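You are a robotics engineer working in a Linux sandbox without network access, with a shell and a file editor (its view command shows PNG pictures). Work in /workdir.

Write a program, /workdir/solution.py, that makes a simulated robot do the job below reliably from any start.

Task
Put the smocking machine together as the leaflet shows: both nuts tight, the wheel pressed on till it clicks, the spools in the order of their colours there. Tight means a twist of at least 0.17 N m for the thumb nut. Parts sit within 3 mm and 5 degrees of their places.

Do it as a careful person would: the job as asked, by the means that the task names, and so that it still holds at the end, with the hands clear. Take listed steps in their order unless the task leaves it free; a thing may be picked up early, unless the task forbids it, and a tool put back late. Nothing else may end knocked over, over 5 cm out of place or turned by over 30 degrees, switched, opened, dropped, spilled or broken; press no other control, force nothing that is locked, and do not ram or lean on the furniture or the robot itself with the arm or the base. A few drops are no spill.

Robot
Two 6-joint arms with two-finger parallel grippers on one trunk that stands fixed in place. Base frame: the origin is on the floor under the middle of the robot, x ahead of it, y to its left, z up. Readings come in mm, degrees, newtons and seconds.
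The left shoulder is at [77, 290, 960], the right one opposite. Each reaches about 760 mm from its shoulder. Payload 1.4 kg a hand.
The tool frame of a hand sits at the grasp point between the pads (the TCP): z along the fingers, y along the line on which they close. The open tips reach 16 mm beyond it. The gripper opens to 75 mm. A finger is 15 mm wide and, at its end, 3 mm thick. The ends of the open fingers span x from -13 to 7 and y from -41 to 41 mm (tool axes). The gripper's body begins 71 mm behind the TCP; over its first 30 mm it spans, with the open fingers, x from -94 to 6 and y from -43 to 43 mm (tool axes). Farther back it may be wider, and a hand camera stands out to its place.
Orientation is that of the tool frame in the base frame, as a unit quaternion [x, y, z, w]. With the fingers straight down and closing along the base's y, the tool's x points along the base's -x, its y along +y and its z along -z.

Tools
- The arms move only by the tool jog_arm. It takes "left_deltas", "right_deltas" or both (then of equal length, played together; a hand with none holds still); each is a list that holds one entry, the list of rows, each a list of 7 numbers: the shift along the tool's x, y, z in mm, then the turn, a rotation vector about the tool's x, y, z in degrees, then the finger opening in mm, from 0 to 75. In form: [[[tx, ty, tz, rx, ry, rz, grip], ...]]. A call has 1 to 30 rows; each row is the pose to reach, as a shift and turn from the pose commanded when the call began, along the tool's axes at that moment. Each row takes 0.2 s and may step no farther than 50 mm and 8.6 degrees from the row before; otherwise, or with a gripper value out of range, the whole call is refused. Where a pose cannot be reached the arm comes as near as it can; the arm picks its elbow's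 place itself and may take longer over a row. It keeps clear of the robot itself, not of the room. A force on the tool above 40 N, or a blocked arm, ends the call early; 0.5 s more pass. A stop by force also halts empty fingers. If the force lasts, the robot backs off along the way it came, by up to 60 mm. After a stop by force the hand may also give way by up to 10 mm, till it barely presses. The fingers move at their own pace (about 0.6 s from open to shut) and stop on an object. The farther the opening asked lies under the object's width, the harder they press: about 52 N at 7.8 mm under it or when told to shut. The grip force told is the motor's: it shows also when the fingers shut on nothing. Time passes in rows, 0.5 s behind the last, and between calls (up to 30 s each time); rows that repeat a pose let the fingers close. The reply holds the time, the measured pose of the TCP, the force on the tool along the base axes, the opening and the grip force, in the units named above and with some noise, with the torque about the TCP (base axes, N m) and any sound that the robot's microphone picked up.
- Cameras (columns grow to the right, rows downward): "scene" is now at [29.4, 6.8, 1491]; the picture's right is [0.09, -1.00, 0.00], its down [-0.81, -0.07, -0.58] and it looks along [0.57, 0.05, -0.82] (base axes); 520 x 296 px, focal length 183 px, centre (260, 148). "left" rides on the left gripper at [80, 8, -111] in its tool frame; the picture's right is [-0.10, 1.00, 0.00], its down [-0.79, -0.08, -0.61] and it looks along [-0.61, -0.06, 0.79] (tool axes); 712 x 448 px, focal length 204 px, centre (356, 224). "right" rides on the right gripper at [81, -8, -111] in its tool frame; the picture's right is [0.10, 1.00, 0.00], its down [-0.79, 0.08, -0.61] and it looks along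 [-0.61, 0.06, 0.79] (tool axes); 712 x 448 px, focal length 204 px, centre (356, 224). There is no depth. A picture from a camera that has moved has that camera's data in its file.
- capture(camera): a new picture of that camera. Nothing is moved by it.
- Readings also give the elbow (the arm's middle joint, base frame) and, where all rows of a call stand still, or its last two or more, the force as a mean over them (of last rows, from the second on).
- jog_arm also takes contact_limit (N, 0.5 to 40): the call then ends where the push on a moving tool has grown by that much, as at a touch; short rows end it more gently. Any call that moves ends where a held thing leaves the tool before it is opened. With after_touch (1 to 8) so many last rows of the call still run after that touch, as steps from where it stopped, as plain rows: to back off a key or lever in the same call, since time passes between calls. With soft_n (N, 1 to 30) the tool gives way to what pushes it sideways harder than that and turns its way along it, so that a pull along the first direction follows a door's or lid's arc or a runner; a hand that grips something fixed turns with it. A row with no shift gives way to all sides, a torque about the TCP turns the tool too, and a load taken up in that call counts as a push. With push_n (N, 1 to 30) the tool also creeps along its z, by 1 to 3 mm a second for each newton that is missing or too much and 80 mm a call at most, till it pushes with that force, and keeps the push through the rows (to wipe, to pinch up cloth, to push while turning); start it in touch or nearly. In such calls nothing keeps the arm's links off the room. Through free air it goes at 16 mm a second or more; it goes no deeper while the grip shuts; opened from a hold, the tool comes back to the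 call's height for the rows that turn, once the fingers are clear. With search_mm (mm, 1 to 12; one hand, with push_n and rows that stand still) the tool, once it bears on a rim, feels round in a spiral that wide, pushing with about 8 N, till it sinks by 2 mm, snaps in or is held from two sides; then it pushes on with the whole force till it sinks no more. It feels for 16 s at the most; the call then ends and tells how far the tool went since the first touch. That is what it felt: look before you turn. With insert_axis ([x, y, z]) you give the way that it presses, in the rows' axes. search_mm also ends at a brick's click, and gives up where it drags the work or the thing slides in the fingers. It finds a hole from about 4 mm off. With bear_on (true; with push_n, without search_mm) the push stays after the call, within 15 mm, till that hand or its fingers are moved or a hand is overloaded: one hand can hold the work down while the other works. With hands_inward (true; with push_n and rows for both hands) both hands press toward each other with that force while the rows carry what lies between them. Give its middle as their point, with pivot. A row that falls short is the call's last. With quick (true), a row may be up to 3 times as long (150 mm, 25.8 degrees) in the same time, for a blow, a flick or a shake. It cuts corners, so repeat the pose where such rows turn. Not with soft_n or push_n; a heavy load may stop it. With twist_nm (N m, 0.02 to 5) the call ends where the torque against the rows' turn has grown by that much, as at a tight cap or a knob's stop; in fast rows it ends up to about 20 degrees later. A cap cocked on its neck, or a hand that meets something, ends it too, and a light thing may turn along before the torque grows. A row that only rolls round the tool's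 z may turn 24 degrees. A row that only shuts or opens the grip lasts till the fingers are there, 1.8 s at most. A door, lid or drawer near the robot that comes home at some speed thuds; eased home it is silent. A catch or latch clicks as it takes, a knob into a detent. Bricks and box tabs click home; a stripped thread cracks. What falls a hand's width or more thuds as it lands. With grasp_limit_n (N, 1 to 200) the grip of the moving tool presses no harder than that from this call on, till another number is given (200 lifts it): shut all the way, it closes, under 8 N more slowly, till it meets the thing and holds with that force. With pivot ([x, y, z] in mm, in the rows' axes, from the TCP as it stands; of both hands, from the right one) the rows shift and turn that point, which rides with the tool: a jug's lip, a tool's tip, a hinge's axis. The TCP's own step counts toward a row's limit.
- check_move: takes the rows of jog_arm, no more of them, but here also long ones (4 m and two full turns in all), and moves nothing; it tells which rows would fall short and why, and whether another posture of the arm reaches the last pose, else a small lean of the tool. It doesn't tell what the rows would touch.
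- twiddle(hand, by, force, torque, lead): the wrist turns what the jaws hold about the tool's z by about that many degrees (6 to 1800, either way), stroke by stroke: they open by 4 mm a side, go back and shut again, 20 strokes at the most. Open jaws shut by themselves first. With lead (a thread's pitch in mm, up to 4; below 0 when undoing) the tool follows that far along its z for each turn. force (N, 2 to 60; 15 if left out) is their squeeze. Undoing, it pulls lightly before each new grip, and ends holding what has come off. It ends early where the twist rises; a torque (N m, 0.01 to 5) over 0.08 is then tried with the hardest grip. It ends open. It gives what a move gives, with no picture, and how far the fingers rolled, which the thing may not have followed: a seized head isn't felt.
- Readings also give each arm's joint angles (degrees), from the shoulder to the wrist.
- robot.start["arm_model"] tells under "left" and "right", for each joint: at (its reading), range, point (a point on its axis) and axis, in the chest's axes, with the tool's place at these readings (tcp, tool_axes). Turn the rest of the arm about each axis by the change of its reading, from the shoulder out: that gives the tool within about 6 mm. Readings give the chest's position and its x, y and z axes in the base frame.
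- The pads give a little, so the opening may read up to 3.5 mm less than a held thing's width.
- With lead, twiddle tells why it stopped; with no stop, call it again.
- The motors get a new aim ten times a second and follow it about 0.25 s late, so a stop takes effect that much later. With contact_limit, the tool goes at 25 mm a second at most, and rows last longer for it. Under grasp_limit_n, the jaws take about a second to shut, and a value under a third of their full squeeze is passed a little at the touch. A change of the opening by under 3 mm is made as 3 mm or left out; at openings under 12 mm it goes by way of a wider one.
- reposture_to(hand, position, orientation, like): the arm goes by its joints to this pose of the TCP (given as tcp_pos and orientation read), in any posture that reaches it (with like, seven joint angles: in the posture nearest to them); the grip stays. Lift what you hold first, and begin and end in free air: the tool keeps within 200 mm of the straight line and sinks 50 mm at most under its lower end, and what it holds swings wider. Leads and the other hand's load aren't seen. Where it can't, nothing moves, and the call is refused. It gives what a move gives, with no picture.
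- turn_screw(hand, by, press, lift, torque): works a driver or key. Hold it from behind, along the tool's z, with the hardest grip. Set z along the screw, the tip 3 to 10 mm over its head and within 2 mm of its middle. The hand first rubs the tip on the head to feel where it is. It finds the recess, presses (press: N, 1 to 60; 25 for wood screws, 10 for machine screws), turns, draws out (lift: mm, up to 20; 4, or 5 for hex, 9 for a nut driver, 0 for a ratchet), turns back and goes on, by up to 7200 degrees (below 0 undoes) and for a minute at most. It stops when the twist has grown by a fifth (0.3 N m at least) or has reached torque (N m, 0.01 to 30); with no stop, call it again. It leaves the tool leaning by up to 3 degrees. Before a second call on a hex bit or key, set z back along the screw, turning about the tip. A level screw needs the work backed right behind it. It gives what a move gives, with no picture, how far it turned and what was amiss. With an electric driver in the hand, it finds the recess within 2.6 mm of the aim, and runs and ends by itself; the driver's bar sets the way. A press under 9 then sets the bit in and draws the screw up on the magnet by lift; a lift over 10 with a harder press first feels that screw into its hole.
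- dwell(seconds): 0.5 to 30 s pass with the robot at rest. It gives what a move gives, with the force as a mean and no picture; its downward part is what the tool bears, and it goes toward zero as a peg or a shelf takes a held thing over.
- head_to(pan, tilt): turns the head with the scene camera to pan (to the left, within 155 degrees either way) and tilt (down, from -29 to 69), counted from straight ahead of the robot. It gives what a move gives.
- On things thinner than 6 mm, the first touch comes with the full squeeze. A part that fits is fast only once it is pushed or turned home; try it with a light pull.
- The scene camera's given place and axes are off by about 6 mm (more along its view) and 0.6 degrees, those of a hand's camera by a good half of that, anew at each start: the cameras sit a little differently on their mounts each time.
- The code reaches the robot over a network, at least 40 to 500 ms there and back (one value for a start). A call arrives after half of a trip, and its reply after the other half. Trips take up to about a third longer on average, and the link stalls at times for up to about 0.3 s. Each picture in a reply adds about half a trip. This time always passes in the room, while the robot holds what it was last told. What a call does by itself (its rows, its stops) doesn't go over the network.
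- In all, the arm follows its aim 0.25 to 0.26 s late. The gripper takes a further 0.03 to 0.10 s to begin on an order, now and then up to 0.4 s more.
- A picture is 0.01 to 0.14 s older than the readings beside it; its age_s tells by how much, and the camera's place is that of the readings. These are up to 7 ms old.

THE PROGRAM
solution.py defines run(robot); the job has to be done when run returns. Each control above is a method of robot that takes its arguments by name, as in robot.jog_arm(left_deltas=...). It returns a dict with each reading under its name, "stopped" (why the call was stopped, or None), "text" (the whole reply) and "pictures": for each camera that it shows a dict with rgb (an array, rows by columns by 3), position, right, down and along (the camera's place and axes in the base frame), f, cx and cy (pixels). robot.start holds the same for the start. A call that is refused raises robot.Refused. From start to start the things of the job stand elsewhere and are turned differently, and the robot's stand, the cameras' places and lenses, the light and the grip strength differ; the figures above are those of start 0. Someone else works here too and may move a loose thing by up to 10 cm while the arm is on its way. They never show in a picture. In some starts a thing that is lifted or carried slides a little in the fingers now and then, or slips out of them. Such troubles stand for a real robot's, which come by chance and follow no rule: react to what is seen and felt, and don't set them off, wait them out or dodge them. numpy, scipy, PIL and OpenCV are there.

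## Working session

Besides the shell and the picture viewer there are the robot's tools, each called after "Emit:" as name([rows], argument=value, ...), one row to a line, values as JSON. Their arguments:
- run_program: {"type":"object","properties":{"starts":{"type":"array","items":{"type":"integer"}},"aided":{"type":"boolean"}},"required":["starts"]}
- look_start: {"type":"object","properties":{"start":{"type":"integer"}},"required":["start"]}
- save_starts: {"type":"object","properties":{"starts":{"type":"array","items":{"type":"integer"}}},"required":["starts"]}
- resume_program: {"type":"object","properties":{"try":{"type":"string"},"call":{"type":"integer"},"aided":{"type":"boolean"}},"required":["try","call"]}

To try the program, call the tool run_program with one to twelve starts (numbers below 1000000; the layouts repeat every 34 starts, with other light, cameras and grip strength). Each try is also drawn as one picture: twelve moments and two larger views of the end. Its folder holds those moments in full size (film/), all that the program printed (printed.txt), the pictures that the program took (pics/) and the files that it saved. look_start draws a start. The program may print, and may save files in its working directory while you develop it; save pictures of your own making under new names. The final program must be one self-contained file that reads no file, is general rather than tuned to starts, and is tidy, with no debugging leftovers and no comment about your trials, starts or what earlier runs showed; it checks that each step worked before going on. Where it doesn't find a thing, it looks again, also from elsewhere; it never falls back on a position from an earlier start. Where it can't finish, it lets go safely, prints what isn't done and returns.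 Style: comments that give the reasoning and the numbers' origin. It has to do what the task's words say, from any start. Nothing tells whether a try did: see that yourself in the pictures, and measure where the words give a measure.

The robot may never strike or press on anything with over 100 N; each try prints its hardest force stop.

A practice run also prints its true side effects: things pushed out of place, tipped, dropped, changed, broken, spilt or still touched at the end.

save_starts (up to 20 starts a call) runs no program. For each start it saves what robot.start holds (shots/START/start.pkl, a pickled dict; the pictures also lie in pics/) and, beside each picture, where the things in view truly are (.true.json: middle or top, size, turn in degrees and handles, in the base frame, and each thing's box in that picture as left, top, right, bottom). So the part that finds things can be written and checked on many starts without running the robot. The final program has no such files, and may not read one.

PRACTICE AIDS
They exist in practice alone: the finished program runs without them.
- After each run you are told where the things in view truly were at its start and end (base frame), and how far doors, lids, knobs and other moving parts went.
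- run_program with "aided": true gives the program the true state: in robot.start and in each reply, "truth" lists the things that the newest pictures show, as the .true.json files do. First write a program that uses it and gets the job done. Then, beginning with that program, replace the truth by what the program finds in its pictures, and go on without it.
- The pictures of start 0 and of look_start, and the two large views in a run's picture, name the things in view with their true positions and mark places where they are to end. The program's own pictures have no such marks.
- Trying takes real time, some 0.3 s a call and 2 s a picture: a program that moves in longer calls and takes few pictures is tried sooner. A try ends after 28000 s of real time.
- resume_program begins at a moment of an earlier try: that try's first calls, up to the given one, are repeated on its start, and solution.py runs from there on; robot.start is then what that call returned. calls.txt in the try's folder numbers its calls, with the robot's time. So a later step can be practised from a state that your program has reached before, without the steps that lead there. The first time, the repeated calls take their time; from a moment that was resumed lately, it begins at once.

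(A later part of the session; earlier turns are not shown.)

Emit:
run_program(starts=[364,365,366,367,368,369,370,371,372,373,374,375])

```text
start 364: the program ran to its end; ended at 3554 s after 1062 calls; force stops 0; side effects: none; picture: runs/040_start364/film.png
truly, at the start (base frame, mm): slotted cheek middle [560.0, 335.0, 793.0], turned -90.0 degrees; bearing block middle [436.0, 545.0, 747.0], turned 152.0 degrees; slotted cheek middle [560.0, 265.0, 793.0], turned -90.0 degrees; bearing block middle [413.0, 344.0, 756.0], turned 139.0 degrees; top strap middle [483.0, 197.0, 753.0], turned 36.0 degrees; drive roller middle [510.0, -210.0, 767.0], turned 180.0 degrees; top roller middle [580.0, -200.0, 767.0], turned 180.0 degrees; gathering spool middle [578.0, 193.0, 764.0], turned 133.0 degrees; gathering spool middle [430.0, 430.0, 764.0], turned 140.0 degrees; gathering spool middle [409.0, 244.0, 764.0], turned 104.0 degrees; gathering spool middle [522.0, 530.0, 755.0], turned -123.0 degrees; gathering spool middle [530.0, 437.0, 764.0], turned -179.0 degrees; thumb nut middle [377.0, -64.0, 756.0], turned 127.0 degrees; thumb nut middle [324.0, -243.0, 756.0], turned 119.0 degrees; hand wheel middle [386.0, -270.0, 773.0], turned 180.0 degrees; smocking parts board middle [480.0, 50.0, 753.0], turned -90.0 degrees
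truly, at the end (base frame, mm): slotted cheek middle [535.0, 135.0, 795.0], turned -90.0 degrees; bearing block middle [535.0, 135.0, 800.0], turned 90.0 degrees; top strap middle [609.0, 352.0, 753.0], turned -3.0 degrees; slotted cheek middle [535.0, -35.0, 795.0], turned -90.0 degrees; bearing block middle [535.0, -35.0, 800.0], turned 89.0 degrees; top strap middle [534.0, -36.0, 824.0], turned 90.0 degrees; drive roller middle [535.0, 41.0, 787.0], turned 0.0 degrees; top roller middle [535.0, 49.0, 813.0], turned 0.0 degrees; gathering spool middle [578.0, 193.0, 764.0], turned 133.0 degrees; gathering spool middle [430.0, 430.0, 764.0], turned 140.0 degrees; gathering spool middle [409.0, 244.0, 764.0], turned 104.0 degrees; gathering spool middle [530.0, 437.0, 764.0], turned -179.0 degrees; thumb nut middle [377.0, -64.0, 756.0], turned 127.0 degrees; thumb nut middle [324.0, -243.0, 756.0], turned 119.0 degrees; hand wheel middle [386.0, -270.0, 773.0], turned 180.0 degrees; smocking parts board middle [480.0, 50.0, 753.0], turned -90.0 degrees
fitted: right cheek
fitted: left cheek
fitted: drive roller
fitted: right bearing block
fitted: left bearing block
fitted: top roller
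fitted: right top strap
left top strap: the part for the left top strap is missing
left top strap: the part for the left top strap is missing
left top strap: the part for the left top strap is missing
left top strap: the part for the left top strap is missing
left top strap: the part for the left top strap is missing
left top strap: the part for the left top strap is missing
left top strap: the part for the left top strap is missing
left top strap: the part for the left top strap is missing
left top strap: the part for the left top strap is missing
left top strap: the part for the left top strap is missing
left top strap: the part for the left top strap is missing
left top strap: the part for the left top strap is missing
giving up: the part for the left top strap is missing
not done: left top strap, right thumb nut, left thumb nut, hand wheel, spool 1 from the left, spool 2 from the left, spool 3 from the left, spool 4 from the left, spool 5 from the left

start 365: the program ran to its end; ended at 2546 s after 1009 calls; force stops 0; side effects: none; picture: runs/040_start365/film.png
truly, at the start (base frame, mm): slotted cheek middle [610.0, 285.0, 793.0], turned -90.0 degrees; bearing block middle [423.0, 326.0, 756.0], turned 167.0 degrees; top strap middle [660.0, 331.0, 753.0], turned -2.0 degrees; slotted cheek middle [610.0, 215.0, 793.0], turned -90.0 degrees; bearing block middle [523.0, 463.0, 747.0], turned -160.0 degrees; top strap middle [586.0, 161.0, 753.0], turned 58.0 degrees; drive roller middle [560.0, -260.0, 767.0], turned 180.0 degrees; top roller middle [630.0, -250.0, 767.0], turned 180.0 degrees; gathering spool middle [430.0, 200.0, 764.0], turned -90.0 degrees; gathering spool middle [485.0, 392.0, 764.0], turned -93.0 degrees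; gathering spool middle [488.0, 170.0, 764.0], turned 174.0 degrees; gathering spool middle [444.0, 475.0, 755.0], turned -41.0 degrees; gathering spool middle [466.0, 273.0, 764.0], turned 52.0 degrees; thumb nut middle [424.0, -121.0, 756.0], turned 12.0 degrees; thumb nut middle [701.0, -313.0, 752.0], turned -94.0 degrees; hand wheel middle [436.0, -320.0, 773.0], turned 180.0 degrees
truly, at the end (base frame, mm): slotted cheek middle [586.0, 86.0, 795.0], turned -90.0 degrees; bearing block middle [586.0, -84.0, 800.0], turned 90.0 degrees; top strap middle [586.0, 86.0, 824.0], turned -90.0 degrees; slotted cheek middle [586.0, -84.0, 795.0], turned -90.0 degrees; bearing block middle [586.0, 86.0, 800.0], turned -90.0 degrees; top strap middle [586.0, -84.0, 824.0], turned 90.0 degrees; drive roller middle [586.0, -10.0, 787.0], turned 0.0 degrees; top roller middle [586.0, 0.0, 813.0], turned 180.0 degrees; gathering spool middle [514.0, 81.0, 780.0], turned -70.0 degrees; gathering spool middle [513.0, 41.0, 780.0], turned 147.0 degrees; gathering spool middle [514.0, 0.0, 780.0], turned -102.0 degrees; gathering spool middle [514.0, -39.0, 780.0], turned -108.0 degrees; gathering spool middle [513.0, -80.0, 780.0], turned -14.0 degrees; thumb nut middle [602.0, -85.0, 836.0], turned -46.0 degrees; thumb nut middle [603.0, 86.0, 836.0], turned 12.0 degrees; hand wheel middle [586.0, -110.0, 787.0], turned 0.0 degrees
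fitted: right cheek
fitted: left cheek
fitted: drive roller
fitted: right bearing block
fitted: left bearing block
fitted: top roller
right top strap: stopped in row 7 (right hand): the held thing left the tool; the commanded pose is now the measured one
fitted: right top strap
left top strap: the fingers did not get hold of the top strap
left top strap: the fingers did not get hold of the top strap
fitted: left top strap
fitted: right thumb nut
fitted: left thumb nut
fitted: hand wheel
fitted: spool 1 from the left
fitted: spool 2 from the left
fitted: spool 3 from the left
fitted: spool 4 from the left
fitted: spool 5 from the left
the machine is put together

start 366: the program ran to its end; ended at 2010 s after 811 calls; force stops 0; side effects: none; picture: runs/040_start366/film.png
truly, at the start (base frame, mm): slotted cheek middle [460.0, 285.0, 793.0], turned -90.0 degrees; bearing block middle [408.0, 413.0, 751.0], turned 153.0 degrees; top strap middle [203.0, 230.0, 747.0], turned -177.0 degrees; slotted cheek middle [460.0, 215.0, 793.0], turned -90.0 degrees; bearing block middle [409.0, 472.0, 747.0], turned -162.0 degrees; top strap middle [483.0, 131.0, 753.0], turned -108.0 degrees; drive roller middle [410.0, -260.0, 767.0], turned 180.0 degrees; top roller middle [480.0, -250.0, 767.0], turned 180.0 degrees; gathering spool middle [296.0, 156.0, 764.0], turned -36.0 degrees; gathering spool middle [262.0, 399.0, 764.0], turned -145.0 degrees; gathering spool middle [360.0, 178.0, 764.0], turned -134.0 degrees; gathering spool middle [316.0, 251.0, 764.0], turned -6.0 degrees; gathering spool middle [325.0, 385.0, 764.0], turned 27.0 degrees; thumb nut middle [276.0, -93.0, 756.0], turned 94.0 degrees; thumb nut middle [257.0, -9.0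, 756.0], turned -159.0 degrees; hand wheel middle [286.0, -320.0, 773.0], turned 180.0 degrees
truly, at the end (base frame, mm): slotted cheek middle [435.0, 86.0, 795.0], turned -90.0 degrees; bearing block middle [435.0, -84.0, 800.0], turned 90.0 degrees; top strap middle [435.0, 85.0, 824.0], turned 90.0 degrees; slotted cheek middle [435.0, -84.0, 795.0], turned -90.0 degrees; bearing block middle [435.0, 86.0, 800.0], turned 90.0 degrees; top strap middle [436.0, -85.0, 824.0], turned -90.0 degrees; drive roller middle [435.0, -10.0, 787.0], turned 180.0 degrees; top roller middle [436.0, 1.0, 813.0], turned -180.0 degrees; gathering spool middle [364.0, 80.0, 780.0], turned 133.0 degrees; gathering spool middle [363.0, 41.0, 780.0], turned 136.0 degrees; gathering spool middle [363.0, 1.0, 780.0], turned 155.0 degrees; gathering spool middle [363.0, -39.0, 780.0], turned 175.0 degrees; gathering spool middle [363.0, -79.0, 780.0], turned -34.0 degrees; thumb nut middle [452.0, -84.0, 836.0], turned 105.0 degrees; thumb nut middle [452.0, 86.0, 836.0], turned -101.0 degrees; hand wheel middle [436.0, -110.0, 787.0], turned -180.0 degrees
fitted: right cheek
fitted: left cheek
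fitted: drive roller
fitted: right bearing block
fitted: left bearing block
fitted: top roller
fitted: right top strap
fitted: left top strap
fitted: right thumb nut
fitted: left thumb nut
fitted: hand wheel
fitted: spool 1 from the left
fitted: spool 2 from the left
fitted: spool 3 from the left
fitted: spool 4 from the left
fitted: spool 5 from the left
the machine is put together

start 367: the program ran to its end; ended at 2322 s after 814 calls; force stops 0; side effects: none; picture: runs/040_start367/film.png
truly, at the start (base frame, mm): slotted cheek middle [560.0, 235.0, 793.0], turned -90.0 degrees; bearing block middle [570.0, 288.0, 756.0], turned -125.0 degrees; top strap middle [333.0, 140.0, 753.0], turned 151.0 degrees; slotted cheek middle [560.0, 165.0, 793.0], turned -90.0 degrees; bearing block middle [437.0, 220.0, 756.0], turned -157.0 degrees; top strap middle [511.0, 99.0, 753.0], turned 65.0 degrees; drive roller middle [510.0, -310.0, 767.0], turned 180.0 degrees; top roller middle [580.0, -300.0, 767.0], turned 180.0 degrees; gathering spool middle [429.0, 151.0, 764.0], turned -3.0 degrees; gathering spool middle [483.0, 210.0, 764.0], turned 12.0 degrees; gathering spool middle [380.0, 100.0, 764.0], turned -90.0 degrees; gathering spool middle [439.0, 298.0, 764.0], turned 156.0 degrees; gathering spool middle [392.0, 374.0, 755.0], turned 75.0 degrees; thumb nut middle [409.0, -132.0, 756.0], turned 85.0 degrees; thumb nut middle [438.0, -280.0, 756.0], turned 111.0 degrees; hand wheel middle [386.0, -370.0, 773.0], turned 180.0 degrees
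truly, at the end (base frame, mm): slotted cheek middle [536.0, 35.0, 795.0], turned -90.0 degrees; bearing block middle [536.0, 36.0, 800.0], turned -90.0 degrees; top strap middle [536.0, 35.0, 824.0], turned -90.0 degrees; slotted cheek middle [535.0, -135.0, 795.0], turned -90.0 degrees; top strap middle [534.0, -135.0, 824.0], turned 90.0 degrees; drive roller middle [535.0, -61.0, 787.0], turned 0.0 degrees; top roller middle [535.0, -50.0, 813.0], turned 0.0 degrees; gathering spool middle [464.0, 30.0, 780.0], turned -112.0 degrees; gathering spool middle [463.0, -9.0, 780.0], turned -109.0 degrees; gathering spool middle [463.0, -51.0, 780.0], turned -33.0 degrees; gathering spool middle [463.0, -89.0, 780.0], turned 26.0 degrees; gathering spool middle [463.0, -130.0, 780.0], turned 85.0 degrees; thumb nut middle [551.0, -135.0, 836.0], turned 11.0 degrees; thumb nut middle [552.0, 35.0, 836.0], turned 77.0 degrees; hand wheel middle [535.0, -161.0, 787.0], turned 179.0 degrees; smocking machine base middle [511.0, -50.0, 768.0], turned -90.0 degrees
fitted: right cheek
fitted: left cheek
fitted: drive roller
fitted: right bearing block
fitted: left bearing block
fitted: top roller
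right top strap: the top strap is not where it was
fitted: right top strap
fitted: left top strap
fitted: right thumb nut
fitted: left thumb nut
fitted: hand wheel
fitted: spool 1 from the left
fitted: spool 2 from the left
fitted: spool 3 from the left
fitted: spool 4 from the left
fitted: spool 5 from the left
the machine is put together

start 368: the program ran to its end; ended at 2456 s after 948 calls; force stops 0; side effects: none; picture: runs/040_start368/film.png
truly, at the start (base frame, mm): slotted cheek middle [560.0, 185.0, 793.0], turned -90.0 degrees; bearing block middle [388.0, 253.0, 756.0], turned -51.0 degrees; top strap middle [644.0, 180.0, 752.0], turned -118.0 degrees; slotted cheek middle [560.0, 115.0, 793.0], turned -90.0 degrees; bearing block middle [394.0, 297.0, 756.0], turned -133.0 degrees; top strap middle [523.0, 47.0, 753.0], turned 180.0 degrees; drive roller middle [510.0, -360.0, 767.0], turned 180.0 degrees; top roller middle [580.0, -350.0, 767.0], turned 180.0 degrees; gathering spool middle [380.0, 100.0, 764.0], turned -90.0 degrees; gathering spool middle [547.0, 233.0, 764.0], turned 138.0 degrees; gathering spool middle [380.0, 50.0, 764.0], turned -90.0 degrees; gathering spool middle [567.0, 329.0, 755.0], turned -5.0 degrees; gathering spool middle [484.0, 156.0, 764.0], turned -48.0 degrees; thumb nut middle [413.0, -181.0, 756.0], turned 106.0 degrees; thumb nut middle [297.0, -88.0, 747.0], turned 111.0 degrees; hand wheel middle [386.0, -420.0, 773.0], turned 180.0 degrees
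truly, at the end (base frame, mm): slotted cheek middle [536.0, -15.0, 795.0], turned -90.0 degrees; top strap middle [536.0, -14.0, 824.0], turned -89.0 degrees; slotted cheek middle [536.0, -185.0, 795.0], turned -90.0 degrees; bearing block middle [536.0, -15.0, 800.0], turned -90.0 degrees; top strap middle [536.0, -185.0, 824.0], turned -90.0 degrees; drive roller middle [536.0, -109.0, 787.0], turned 0.0 degrees; top roller middle [535.0, -101.0, 813.0], turned 0.0 degrees; gathering spool middle [464.0, -19.0, 780.0], turned -142.0 degrees; gathering spool middle [463.0, -59.0, 780.0], turned 179.0 degrees; gathering spool middle [464.0, -99.0, 780.0], turned -161.0 degrees; gathering spool middle [463.0, -139.0, 780.0], turned -95.0 degrees; gathering spool middle [463.0, -180.0, 780.0], turned -8.0 degrees; thumb nut middle [552.0, -185.0, 836.0], turned 69.0 degrees; thumb nut middle [552.0, -15.0, 836.0], turned 30.0 degrees; hand wheel middle [536.0, -209.0, 787.0], turned 180.0 degrees; smocking parts board middle [480.0, -100.0, 753.0], turned -90.0 degrees
fitted: right cheek
fitted: left cheek
fitted: drive roller
fitted: right bearing block
fitted: left bearing block
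fitted: top roller
fitted: right top strap
fitted: left top strap
fitted: right thumb nut
left thumb nut: stopped in row 6 (right hand): the held thing left the tool; the commanded pose is now the measured one
fitted: left thumb nut
fitted: hand wheel
fitted: spool 1 from the left
fitted: spool 2 from the left
fitted: spool 3 from the left
fitted: spool 4 from the left
fitted: spool 5 from the left
the machine is put together

start 369: the program ran to its end; ended at 2032 s after 839 calls; force stops 0; side effects: none; picture: runs/040_start369/film.png
truly, at the start (base frame, mm): slotted cheek middle [460.0, 235.0, 793.0], turned -90.0 degrees; bearing block middle [314.0, 243.0, 756.0], turned -53.0 degrees; top strap middle [522.0, 285.0, 753.0], turned 134.0 degrees; slotted cheek middle [460.0, 165.0, 793.0], turned -90.0 degrees; bearing block middle [398.0, 301.0, 756.0], turned 10.0 degrees; top strap middle [485.0, 94.0, 753.0], turned 168.0 degrees; drive roller middle [410.0, -310.0, 767.0], turned 180.0 degrees; top roller middle [480.0, -300.0, 767.0], turned 180.0 degrees; gathering spool middle [397.0, 126.0, 764.0], turned -43.0 degrees; gathering spool middle [257.0, 302.0, 764.0], turned 0.0 degrees; gathering spool middle [307.0, 113.0, 764.0], turned 15.0 degrees; gathering spool middle [268.0, 389.0, 755.0], turned 2.0 degrees; gathering spool middle [350.0, 283.0, 764.0], turned -178.0 degrees; thumb nut middle [289.0, -249.0, 756.0], turned -136.0 degrees; thumb nut middle [266.0, -40.0, 756.0], turned -105.0 degrees; hand wheel middle [286.0, -370.0, 773.0], turned 180.0 degrees
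truly, at the end (base frame, mm): slotted cheek middle [436.0, 35.0, 795.0], turned -90.0 degrees; bearing block middle [437.0, -136.0, 800.0], turned -90.0 degrees; top strap middle [436.0, 34.0, 824.0], turned 90.0 degrees; slotted cheek middle [436.0, -135.0, 795.0], turned -90.0 degrees; bearing block middle [436.0, 34.0, 800.0], turned 90.0 degrees; top strap middle [436.0, -135.0, 824.0], turned -90.0 degrees; drive roller middle [436.0, -59.0, 787.0], turned 180.0 degrees; top roller middle [436.0, -51.0, 813.0], turned 180.0 degrees; gathering spool middle [364.0, 29.0, 780.0], turned 167.0 degrees; gathering spool middle [363.0, -10.0, 780.0], turned 50.0 degrees; gathering spool middle [364.0, -49.0, 780.0], turned -156.0 degrees; gathering spool middle [364.0, -89.0, 780.0], turned 3.0 degrees; gathering spool middle [364.0, -130.0, 780.0], turned 55.0 degrees; thumb nut middle [453.0, -135.0, 836.0], turned -85.0 degrees; thumb nut middle [453.0, 35.0, 836.0], turned -50.0 degrees; hand wheel middle [437.0, -160.0, 787.0], turned -180.0 degrees
fitted: right cheek
fitted: left cheek
fitted: drive roller
right bearing block: the bearing block jams
right bearing block: the bearing block jams
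fitted: right bearing block
fitted: left bearing block
fitted: top roller
fitted: right top strap
fitted: left top strap
fitted: right thumb nut
fitted: left thumb nut
fitted: hand wheel
fitted: spool 1 from the left
fitted: spool 2 from the left
fitted: spool 3 from the left
fitted: spool 4 from the left
fitted: spool 5 from the left
the machine is put together

start 370: the program ran to its end; ended at 2241 s after 802 calls; force stops 0; side effects: none; picture: runs/040_start370/film.png
truly, at the start (base frame, mm): slotted cheek middle [510.0, 285.0, 793.0], turned -90.0 degrees; bearing block middle [467.0, 366.0, 756.0], turned -66.0 degrees; top strap middle [254.0, -19.0, 747.0], turned -11.0 degrees; slotted cheek middle [510.0, 215.0, 793.0], turned -90.0 degrees; bearing block middle [505.0, 383.0, 756.0], turned -89.0 degrees; top strap middle [480.0, 143.0, 753.0], turned 41.0 degrees; drive roller middle [460.0, -260.0, 767.0], turned 180.0 degrees; top roller middle [530.0, -250.0, 767.0], turned 180.0 degrees; gathering spool middle [330.0, 200.0, 764.0], turned -90.0 degrees; gathering spool middle [327.0, 398.0, 764.0], turned 144.0 degrees; gathering spool middle [402.0, 150.0, 764.0], turned -91.0 degrees; gathering spool middle [386.0, 294.0, 764.0], turned -78.0 degrees; gathering spool middle [404.0, 432.0, 755.0], turned 151.0 degrees; thumb nut middle [323.0, -189.0, 756.0], turned 99.0 degrees; thumb nut middle [257.0, 44.0, 747.0], turned -33.0 degrees; hand wheel middle [336.0, -320.0, 773.0], turned 180.0 degrees
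truly, at the end (base frame, mm): slotted cheek middle [485.0, 85.0, 795.0], turned -90.0 degrees; bearing block middle [484.0, -86.0, 800.0], turned -90.0 degrees; top strap middle [486.0, 85.0, 824.0], turned -90.0 degrees; slotted cheek middle [484.0, -85.0, 795.0], turned -90.0 degrees; bearing block middle [485.0, 84.0, 800.0], turned -90.0 degrees; top strap middle [484.0, -85.0, 824.0], turned 90.0 degrees; drive roller middle [484.0, -9.0, 787.0], turned 179.0 degrees; top roller middle [485.0, 0.0, 813.0], turned 0.0 degrees; gathering spool middle [414.0, 80.0, 780.0], turned -99.0 degrees; gathering spool middle [414.0, 41.0, 780.0], turned 92.0 degrees; gathering spool middle [414.0, 0.0, 780.0], turned 106.0 degrees; gathering spool middle [412.0, -39.0, 780.0], turned 154.0 degrees; gathering spool middle [413.0, -79.0, 780.0], turned 164.0 degrees; thumb nut middle [501.0, -85.0, 836.0], turned 92.0 degrees; thumb nut middle [502.0, 85.0, 836.0], turned -176.0 degrees; hand wheel middle [484.0, -110.0, 787.0], turned 179.0 degrees
fitted: right cheek
fitted: left cheek
fitted: drive roller
fitted: right bearing block
fitted: left bearing block
fitted: top roller
fitted: right top strap
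fitted: left top strap
fitted: right thumb nut
fitted: left thumb nut
fitted: hand wheel
fitted: spool 1 from the left
fitted: spool 2 from the left
fitted: spool 3 from the left
fitted: spool 4 from the left
fitted: spool 5 from the left
the machine is put together

start 371: the program ran to its end; ended at 2408 s after 897 calls; force stops 0; side effects: none; picture: runs/040_start371/film.png
truly, at the start (base frame, mm): slotted cheek middle [460.0, 235.0, 793.0], turned -90.0 degrees; bearing block middle [254.0, 343.0, 756.0], turned 24.0 degrees; top strap middle [249.0, -75.0, 753.0], turned -88.0 degrees; slotted cheek middle [460.0, 165.0, 793.0], turned -90.0 degrees; bearing block middle [391.0, 435.0, 747.0], turned -63.0 degrees; top strap middle [460.0, 98.0, 753.0], turned -42.0 degrees; drive roller middle [410.0, -310.0, 767.0], turned 180.0 degrees; top roller middle [480.0, -300.0, 767.0], turned 180.0 degrees; gathering spool middle [328.0, 129.0, 764.0], turned 94.0 degrees; gathering spool middle [406.0, 372.0, 751.0], turned -178.0 degrees; gathering spool middle [368.0, 151.0, 764.0], turned -68.0 degrees; gathering spool middle [309.0, 318.0, 764.0], turned -139.0 degrees; gathering spool middle [402.0, 226.0, 764.0], turned 5.0 degrees; thumb nut middle [284.0, -246.0, 756.0], turned 0.0 degrees; thumb nut middle [230.0, -268.0, 756.0], turned -72.0 degrees; hand wheel middle [286.0, -370.0, 773.0], turned 180.0 degrees
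truly, at the end (base frame, mm): slotted cheek middle [435.0, 36.0, 795.0], turned -90.0 degrees; bearing block middle [434.0, -134.0, 800.0], turned -90.0 degrees; top strap middle [434.0, -135.0, 824.0], turned -91.0 degrees; slotted cheek middle [434.0, -134.0, 795.0], turned -90.0 degrees; bearing block middle [435.0, 36.0, 800.0], turned -90.0 degrees; top strap middle [435.0, 36.0, 824.0], turned -90.0 degrees; drive roller middle [434.0, -60.0, 787.0], turned 179.0 degrees; top roller middle [435.0, -50.0, 813.0], turned 180.0 degrees; gathering spool middle [363.0, 31.0, 780.0], turned 86.0 degrees; gathering spool middle [363.0, -9.0, 780.0], turned -167.0 degrees; gathering spool middle [363.0, -49.0, 780.0], turned -81.0 degrees; gathering spool middle [363.0, -89.0, 780.0], turned 32.0 degrees; gathering spool middle [362.0, -129.0, 780.0], turned -85.0 degrees; thumb nut middle [451.0, -134.0, 836.0], turned 51.0 degrees; thumb nut middle [452.0, 36.0, 836.0], turned 103.0 degrees; hand wheel middle [434.0, -161.0, 787.0], turned 180.0 degrees
fitted: right cheek
fitted: left cheek
fitted: drive roller
fitted: right bearing block
fitted: left bearing block
fitted: top roller
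fitted: right top strap
fitted: left top strap
fitted: right thumb nut
fitted: left thumb nut
fitted: hand wheel
fitted: spool 1 from the left
fitted: spool 2 from the left
fitted: spool 3 from the left
fitted: spool 4 from the left
fitted: spool 5 from the left
the machine is put together

start 372: the program ran to its end; ended at 2238 s after 859 calls; force stops 0; side effects: none; picture: runs/040_start372/film.png
truly, at the start (base frame, mm): slotted cheek middle [610.0, 285.0, 793.0], turned -90.0 degrees; bearing block middle [616.0, 339.0, 756.0], turned 53.0 degrees; top strap middle [382.0, 415.0, 750.0], turned 154.0 degrees; slotted cheek middle [610.0, 215.0, 793.0], turned -90.0 degrees; bearing block middle [475.0, 373.0, 756.0], turned 138.0 degrees; top strap middle [572.0, 146.0, 753.0], turned -69.0 degrees; drive roller middle [560.0, -260.0, 767.0], turned 180.0 degrees; top roller middle [630.0, -250.0, 767.0], turned 180.0 degrees; gathering spool middle [443.0, 208.0, 764.0], turned -40.0 degrees; gathering spool middle [464.0, 480.0, 755.0], turned 39.0 degrees; gathering spool middle [460.0, 139.0, 764.0], turned -180.0 degrees; gathering spool middle [586.0, 418.0, 755.0], turned 176.0 degrees; gathering spool middle [552.0, 295.0, 764.0], turned -39.0 degrees; thumb nut middle [514.0, -208.0, 756.0], turned -29.0 degrees; thumb nut middle [497.0, -374.0, 756.0], turned -81.0 degrees; hand wheel middle [436.0, -320.0, 773.0], turned 180.0 degrees
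truly, at the end (base frame, mm): slotted cheek middle [587.0, 84.0, 795.0], turned -90.0 degrees; bearing block middle [585.0, -86.0, 800.0], turned 90.0 degrees; top strap middle [586.0, 84.0, 824.0], turned 90.0 degrees; slotted cheek middle [585.0, -86.0, 795.0], turned -90.0 degrees; bearing block middle [586.0, 84.0, 800.0], turned 90.0 degrees; top strap middle [586.0, -86.0, 824.0], turned -90.0 degrees; drive roller middle [586.0, -11.0, 787.0], turned 0.0 degrees; top roller middle [586.0, -1.0, 813.0], turned 179.0 degrees; gathering spool middle [514.0, 80.0, 780.0], turned 31.0 degrees; gathering spool middle [514.0, 40.0, 780.0], turned -81.0 degrees; gathering spool middle [513.0, 0.0, 780.0], turned 89.0 degrees; gathering spool middle [514.0, -40.0, 780.0], turned 65.0 degrees; gathering spool middle [513.0, -80.0, 780.0], turned -20.0 degrees; thumb nut middle [602.0, -86.0, 836.0], turned -51.0 degrees; thumb nut middle [603.0, 84.0, 836.0], turned -121.0 degrees; hand wheel middle [585.0, -111.0, 787.0], turned 0.0 degrees
fitted: right cheek
fitted: left cheek
fitted: drive roller
fitted: right bearing block
fitted: left bearing block
fitted: top roller
right top strap: the top strap is not where it was
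fitted: right top strap
fitted: left top strap
fitted: right thumb nut
left thumb nut: row 1 (row 1: the arm can't take that pose from this posture; short by 0.0 mm and 3.0 degrees)
fitted: left thumb nut
fitted: hand wheel
fitted: spool 1 from the left
fitted: spool 2 from the left
fitted: spool 3 from the left
fitted: spool 4 from the left
fitted: spool 5 from the left
the machine is put together

start 373: the program ran to its end; ended at 2180 s after 827 calls; force stops 0; side effects: none; picture: runs/040_start373/film.png
truly, at the start (base frame, mm): slotted cheek middle [510.0, 135.0, 793.0], turned -90.0 degrees; bearing block middle [340.0, 309.0, 747.0], turned 151.0 degrees; top strap middle [292.0, -241.0, 753.0], turned -101.0 degrees; slotted cheek middle [510.0, 65.0, 793.0], turned -90.0 degrees; bearing block middle [513.0, 184.0, 756.0], turned 157.0 degrees; top strap middle [379.0, 46.0, 753.0], turned 17.0 degrees; drive roller middle [460.0, -410.0, 767.0], turned 180.0 degrees; top roller middle [530.0, -400.0, 767.0], turned 180.0 degrees; gathering spool middle [514.0, -2.0, 764.0], turned 85.0 degrees; gathering spool middle [366.0, 224.0, 764.0], turned -146.0 degrees; gathering spool middle [407.0, -286.0, 764.0], turned -168.0 degrees; gathering spool middle [425.0, 318.0, 755.0], turned -18.0 degrees; gathering spool middle [307.0, 98.0, 764.0], turned -3.0 degrees; thumb nut middle [331.0, -353.0, 756.0], turned -96.0 degrees; thumb nut middle [303.0, -530.0, 756.0], turned 29.0 degrees; hand wheel middle [336.0, -470.0, 773.0], turned 180.0 degrees
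truly, at the end (base frame, mm): slotted cheek middle [485.0, -65.0, 795.0], turned -90.0 degrees; bearing block middle [485.0, -65.0, 800.0], turned 90.0 degrees; top strap middle [485.0, -236.0, 824.0], turned -90.0 degrees; slotted cheek middle [485.0, -235.0, 795.0], turned -90.0 degrees; top strap middle [485.0, -65.0, 824.0], turned -90.0 degrees; drive roller middle [485.0, -161.0, 787.0], turned 180.0 degrees; top roller middle [485.0, -150.0, 813.0], turned 0.0 degrees; gathering spool middle [412.0, -70.0, 780.0], turned -30.0 degrees; gathering spool middle [413.0, -110.0, 780.0], turned 133.0 degrees; gathering spool middle [412.0, -150.0, 780.0], turned -147.0 degrees; gathering spool middle [413.0, -190.0, 780.0], turned 1.0 degrees; gathering spool middle [412.0, -230.0, 780.0], turned 157.0 degrees; thumb nut middle [502.0, -236.0, 836.0], turned 127.0 degrees; thumb nut middle [502.0, -65.0, 836.0], turned 22.0 degrees; hand wheel middle [485.0, -261.0, 787.0], turned 180.0 degrees; smocking machine base middle [460.0, -150.0, 768.0], turned -90.0 degrees
fitted: right cheek
fitted: left cheek
fitted: drive roller
fitted: right bearing block
fitted: left bearing block
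top roller: stopped in row 21 (right hand): the held thing left the tool; the commanded pose is now the measured one
fitted: top roller
fitted: right top strap
fitted: left top strap
fitted: right thumb nut
fitted: left thumb nut
fitted: hand wheel
fitted: spool 1 from the left
fitted: spool 2 from the left
fitted: spool 3 from the left
fitted: spool 4 from the left
fitted: spool 5 from the left
the machine is put together

start 374: the program ran to its end; ended at 3353 s after 1574 calls; force stops 2, the hardest at 50 N; side effects: none; picture: runs/040_start374/film.png
truly, at the start (base frame, mm): slotted cheek middle [560.0, 185.0, 793.0], turned -90.0 degrees; bearing block middle [504.0, 254.0, 756.0], turned 25.0 degrees; top strap middle [343.0, -80.0, 753.0], turned 135.0 degrees; slotted cheek middle [560.0, 115.0, 793.0], turned -90.0 degrees; bearing block middle [422.0, 226.0, 756.0], turned 157.0 degrees; top strap middle [398.0, -201.0, 753.0], turned -159.0 degrees; drive roller middle [510.0, -360.0, 767.0], turned 180.0 degrees; top roller middle [580.0, -350.0, 767.0], turned 180.0 degrees; gathering spool middle [388.0, 75.0, 764.0], turned -25.0 degrees; gathering spool middle [475.0, 334.0, 751.0], turned -8.0 degrees; gathering spool middle [576.0, 40.0, 764.0], turned 97.0 degrees; gathering spool middle [351.0, 222.0, 764.0], turned 149.0 degrees; gathering spool middle [561.0, 240.0, 764.0], turned -17.0 degrees; thumb nut middle [469.0, -250.0, 756.0], turned -95.0 degrees; thumb nut middle [365.0, -371.0, 756.0], turned -153.0 degrees; hand wheel middle [386.0, -420.0, 773.0], turned 180.0 degrees
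truly, at the end (base frame, mm): slotted cheek middle [539.0, -13.0, 796.0], turned -88.0 degrees; bearing block middle [539.0, -13.0, 800.0], turned 92.0 degrees; top strap middle [345.0, -80.0, 753.0], turned 135.0 degrees; slotted cheek middle [551.0, -183.0, 800.0], turned -88.0 degrees; bearing block middle [552.0, -183.0, 804.0], turned 92.0 degrees; top strap middle [441.0, -329.0, 753.0], turned -90.0 degrees; drive roller middle [545.0, -105.0, 790.0], turned -68.0 degrees; top roller middle [547.0, -97.0, 815.0], turned 0.0 degrees; gathering spool middle [390.0, 75.0, 764.0], turned -25.0 degrees; gathering spool middle [475.0, 334.0, 751.0], turned -8.0 degrees; gathering spool middle [578.0, 40.0, 764.0], turned 97.0 degrees; gathering spool middle [352.0, 222.0, 764.0], turned 149.0 degrees; gathering spool middle [562.0, 240.0, 764.0], turned -17.0 degrees; thumb nut middle [471.0, -250.0, 756.0], turned -95.0 degrees; thumb nut middle [367.0, -371.0, 756.0], turned -153.0 degrees; hand wheel middle [388.0, -420.0, 773.0], turned -180.0 degrees
fitted: right cheek
fitted: left cheek
fitted: drive roller
fitted: right bearing block
fitted: left bearing block
fitted: top roller
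right top strap: the top strap does not go in
right top strap: stopped in row 23 (right hand): the force on the tool passed its limit at 42 N (the readings are from after the stop); the commanded pose is now the measured one
right top strap: the top strap does not go in
right top strap: stopped in row 7 (right hand): the force on the tool passed its limit at 50 N (the readings are from after the stop); the commanded pose is now the measured one
right top strap: the top strap does not go in
right top strap: the top strap does not go in
right top strap: the top strap does not go in
right top strap: the top strap does not go in
right top strap: the top strap does not go in
right top strap: the top strap does not go in
right top strap: the top strap does not go in
right top strap: the top strap does not go in
right top strap: stopped in row 8 (right hand): the held thing left the tool; the commanded pose is now the measured one
right top strap: the top strap does not go in
right top strap: the top strap does not go in
right top strap: the top strap does not go in
right top strap: the top strap does not go in
right top strap: the top strap does not go in
right top strap: the top strap does not go in
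right top strap: the top strap does not go in
right top strap: the top strap does not go in
right top strap: the top strap does not go in
right top strap: the top strap does not go in
giving up: the top strap does not go in
not done: right top strap, left top strap, right thumb nut, left thumb nut, hand wheel, spool 1 from the left, spool 2 from the left, spool 3 from the left, spool 4 from the left, spool 5 from the left

start 375: the program ran to its end; ended at 1972 s after 810 calls; force stops 0; side effects: none; picture: runs/040_start375/film.png
truly, at the start (base frame, mm): slotted cheek middle [510.0, 285.0, 793.0], turned -90.0 degrees; bearing block middle [435.0, 275.0, 756.0], turned 103.0 degrees; top strap middle [298.0, 40.0, 753.0], turned 103.0 degrees; slotted cheek middle [510.0, 215.0, 793.0], turned -90.0 degrees; bearing block middle [330.0, 470.0, 747.0], turned 126.0 degrees; top strap middle [353.0, -104.0, 753.0], turned 147.0 degrees; drive roller middle [460.0, -260.0, 767.0], turned 180.0 degrees; top roller middle [530.0, -250.0, 767.0], turned 180.0 degrees; gathering spool middle [330.0, 200.0, 764.0], turned -90.0 degrees; gathering spool middle [400.0, 427.0, 755.0], turned 174.0 degrees; gathering spool middle [444.0, 171.0, 764.0], turned 173.0 degrees; gathering spool middle [458.0, 391.0, 764.0], turned -108.0 degrees; gathering spool middle [308.0, 292.0, 764.0], turned -147.0 degrees; thumb nut middle [347.0, -198.0, 756.0], turned 102.0 degrees; thumb nut middle [262.0, -271.0, 751.0], turned 63.0 degrees; hand wheel middle [336.0, -320.0, 773.0], turned 180.0 degrees
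truly, at the end (base frame, mm): slotted cheek middle [486.0, 85.0, 795.0], turned -90.0 degrees; bearing block middle [485.0, -85.0, 800.0], turned 90.0 degrees; top strap middle [486.0, 85.0, 824.0], turned 90.0 degrees; slotted cheek middle [485.0, -85.0, 795.0], turned -90.0 degrees; bearing block middle [486.0, 85.0, 800.0], turned 90.0 degrees; top strap middle [485.0, -85.0, 824.0], turned 90.0 degrees; drive roller middle [485.0, -10.0, 787.0], turned -1.0 degrees; top roller middle [486.0, 0.0, 813.0], turned 0.0 degrees; gathering spool middle [414.0, 81.0, 780.0], turned -90.0 degrees; gathering spool middle [414.0, 41.0, 780.0], turned 85.0 degrees; gathering spool middle [414.0, 1.0, 780.0], turned -21.0 degrees; gathering spool middle [413.0, -39.0, 780.0], turned 122.0 degrees; gathering spool middle [413.0, -80.0, 780.0], turned 127.0 degrees; thumb nut middle [501.0, -85.0, 836.0], turned 64.0 degrees; thumb nut middle [503.0, 85.0, 836.0], turned -145.0 degrees; hand wheel middle [484.0, -111.0, 787.0], turned 179.0 degrees
fitted: right cheek
fitted: left cheek
fitted: drive roller
fitted: right bearing block
fitted: left bearing block
fitted: top roller
fitted: right top strap
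fitted: left top strap
fitted: right thumb nut
left thumb nut: the left thumb nut does not sit right
fitted: left thumb nut
fitted: hand wheel
fitted: spool 1 from the left
fitted: spool 2 from the left
fitted: spool 3 from the left
fitted: spool 4 from the left
fitted: spool 5 from the left
the machine is put together
```

```bash
cd /workdir; cp solution.py old/solution_040.py; rm -rf old/src13; cp -r src old/src13; cmp solution.py runs/040_start364/solution.py && echo same; cat src/n_search.py
```

```text
same
from m_wheel import *
# ----------------------------------------------------------------------------
# Looking about
# ----------------------------------------------------------------------------

GAZE = rot(Y, -15) @ Z  # in the tool frame: the camera's line that passes well in front of the open fingertips
# Spots to look at, for the left and the right hand: round the board, on the machine, and along the table's far parts.
SURVEY = ([(-150, 60), (20, 60), (20, 250), (20, 440), (-150, 440), (-150, 250)], [(-150, -130), (-150, -330), (30, -330), (20, -130)])
MACHINE = ([(-10, 70), (-60, 30)], [(-60, -30), (-10, -90)])
OUTSKIRTS = ([(-70, 150), (-200, 160), (-190, 540), (-60, 350), (90, 540), (150, 330), (140, 110)],
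             [(-70, -40), (-200, -30), (-70, -240), (-180, -490), (50, -490), (150, -300), (140, -90)])


def viewpoint(arm, spot, relief, height=VIEW_HEIGHT, tilts=(-15, -5, 5, 15, 30)):
    """The cost and the joint angles of the easiest posture at that height from which the camera faces the spot."""
    best = np.inf, None
    for azimuth, tilt in itertools.product(range(-90, 91, 15), tilts):
        R = pointing(0 * Z, azimuth, tilt)[:3, :3]
        ray, offset = R @ GAZE, R @ arm.mount[:3, 3]
        tool = pose(spot + ray * (height + offset[2] - spot[2]) / ray[2] - offset, R)
        q = arm.joints(tool)
        cost = ((tilt - tilts[1]) / 20) ** 2 + (q[5] / 50) ** 2 + (max(25 - spare(q), 0) / 10) ** 2 + arm.blindness(tool, apply(inv(tool), spot))
        if spare(q) > 3 and cost < best[0] and HAND_CLOUD.clearance(relief, tool, FULL_OPENING, wider=12) > 4:
            best = cost, q
    return best


def use(arm, arms):
    """Gets the other arm out of this one's way."""
    for other in arms:
        if other is not arm:
            other.park()
    return arm


def visit(arm, arms, spots, **options):
    """Views of those spots that the arm can face."""
    views, relief = [], arm.world.relief()
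    for spot in spots:
        q = viewpoint(arm, spot, relief, **options)[1]
        try:
            if q is not None:
                use(arm, arms).travel(q, FULL_OPENING)
                views.append(arm.look())
        except Trouble as trouble:
            print("a view is left out:", trouble)
    return [view for view in views if view.located]


def nearer(arms, spot, **options):
    relief = arms[0].world.relief()
    return min(arms, key=lambda arm: viewpoint(arm, spot, relief, **options)[0] + norm(apply(arm.site, shoulder(arm.side)) - spot) / 100)


def look_round(arms, spot):
    """Three views of what lies within some 150 mm of a spot."""
    spot = np.r_[spot[:2], MAT]
    return visit(nearer(arms, spot), arms, spot + circle(0 * Z, Z, 65, 3)[0])


def survey(arms, spots):
    return [view for arm, mine in zip(arms, spots) for view in visit(arm, arms, [np.r_[spot, MAT] for spot in mine])]


def search(arms, views=()):
    """Looks for the lost parts: round where they were, then all over the board, then beyond it."""
    world, views = arms[0].world, list(views)
    for spots in (None, SURVEY, OUTSKIRTS):
        if spots and world.lost():
            views += survey(arms, spots)
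        for thing in [] if spots else world.lost():
            views += [] if thing.T is None else look_round(arms, thing.T[:3, 3])
        check_loose(views, world)
        place_lost(views, world)
    return views


def calibrate(arm):
    """Finds the camera's mount and, from a first view of the board, the arm's errors."""
    for x, y, azimuth in ((-110, 170, -25), (-80, 120, -40), (-130, 240, 0)):
        arm.travel(arm.joints(pointing((x, y * arm.side, 880), azimuth * arm.side, 5)).clip(*JOINT_RANGE.T))
        if arm.find_mount() and arm.look().located:
            return
    raise Trouble("the %s hand's camera does not make out its fingers and the board" % arm.name)


def find_world(robot):
    """The board and the leaflet, from the scene camera."""
    for pan, tilt in ((0, 52), (-15, 46), (15, 46), (0, 62), (0, 38)):
        robot.head_to(pan=pan, tilt=tilt)
        view = View(robot.capture(camera="scene")["pictures"]["scene"])
        board = find_board(view)
        if board is not None:
            world = World(inv(board))
            view.T = locate_camera(view, world.bodies(), world.site @ view.told, belief(15, 1.0)).T
            leaflet = find_leaflet(view)
            if leaflet is not None:
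                world.scenery = [(LEAFLET, leaflet)]
                return world
    raise Trouble("the board and the leaflet are not in sight")


def read_leaflet(arms, views):
    """The spools' colours as the leaflet has them, from a close view of its drawing."""
    world = arms[0].world
    for height, aside in ((900, 0), (925, 0), (900, 40), (900, -40), (880, 0)):
        T = world.scenery[0][1]
        spot, options = apply(T, on_leaflet([DRAWN_THREADS[2] + (aside, 0)]))[0], dict(height=height, tilts=(30, 40, 50))
        for view in visit(nearer(arms, spot, **options), arms, [spot], **options):
            others = world.machine() + [thing.body for thing in world.loose()]
            T = fit_thing(views + [view], LEAFLET, T, T, belief((10, 10, 2), (0.5, 0.5, 3)), others, (6, 4, 3, 2, 1.4, 1, 0.8)).T
            world.scenery = [(LEAFLET, T)]
            colours = drawn_colours(view, T)
            if colours is not None:
                return colours
    raise Trouble("the leaflet's drawing can't be read")
```

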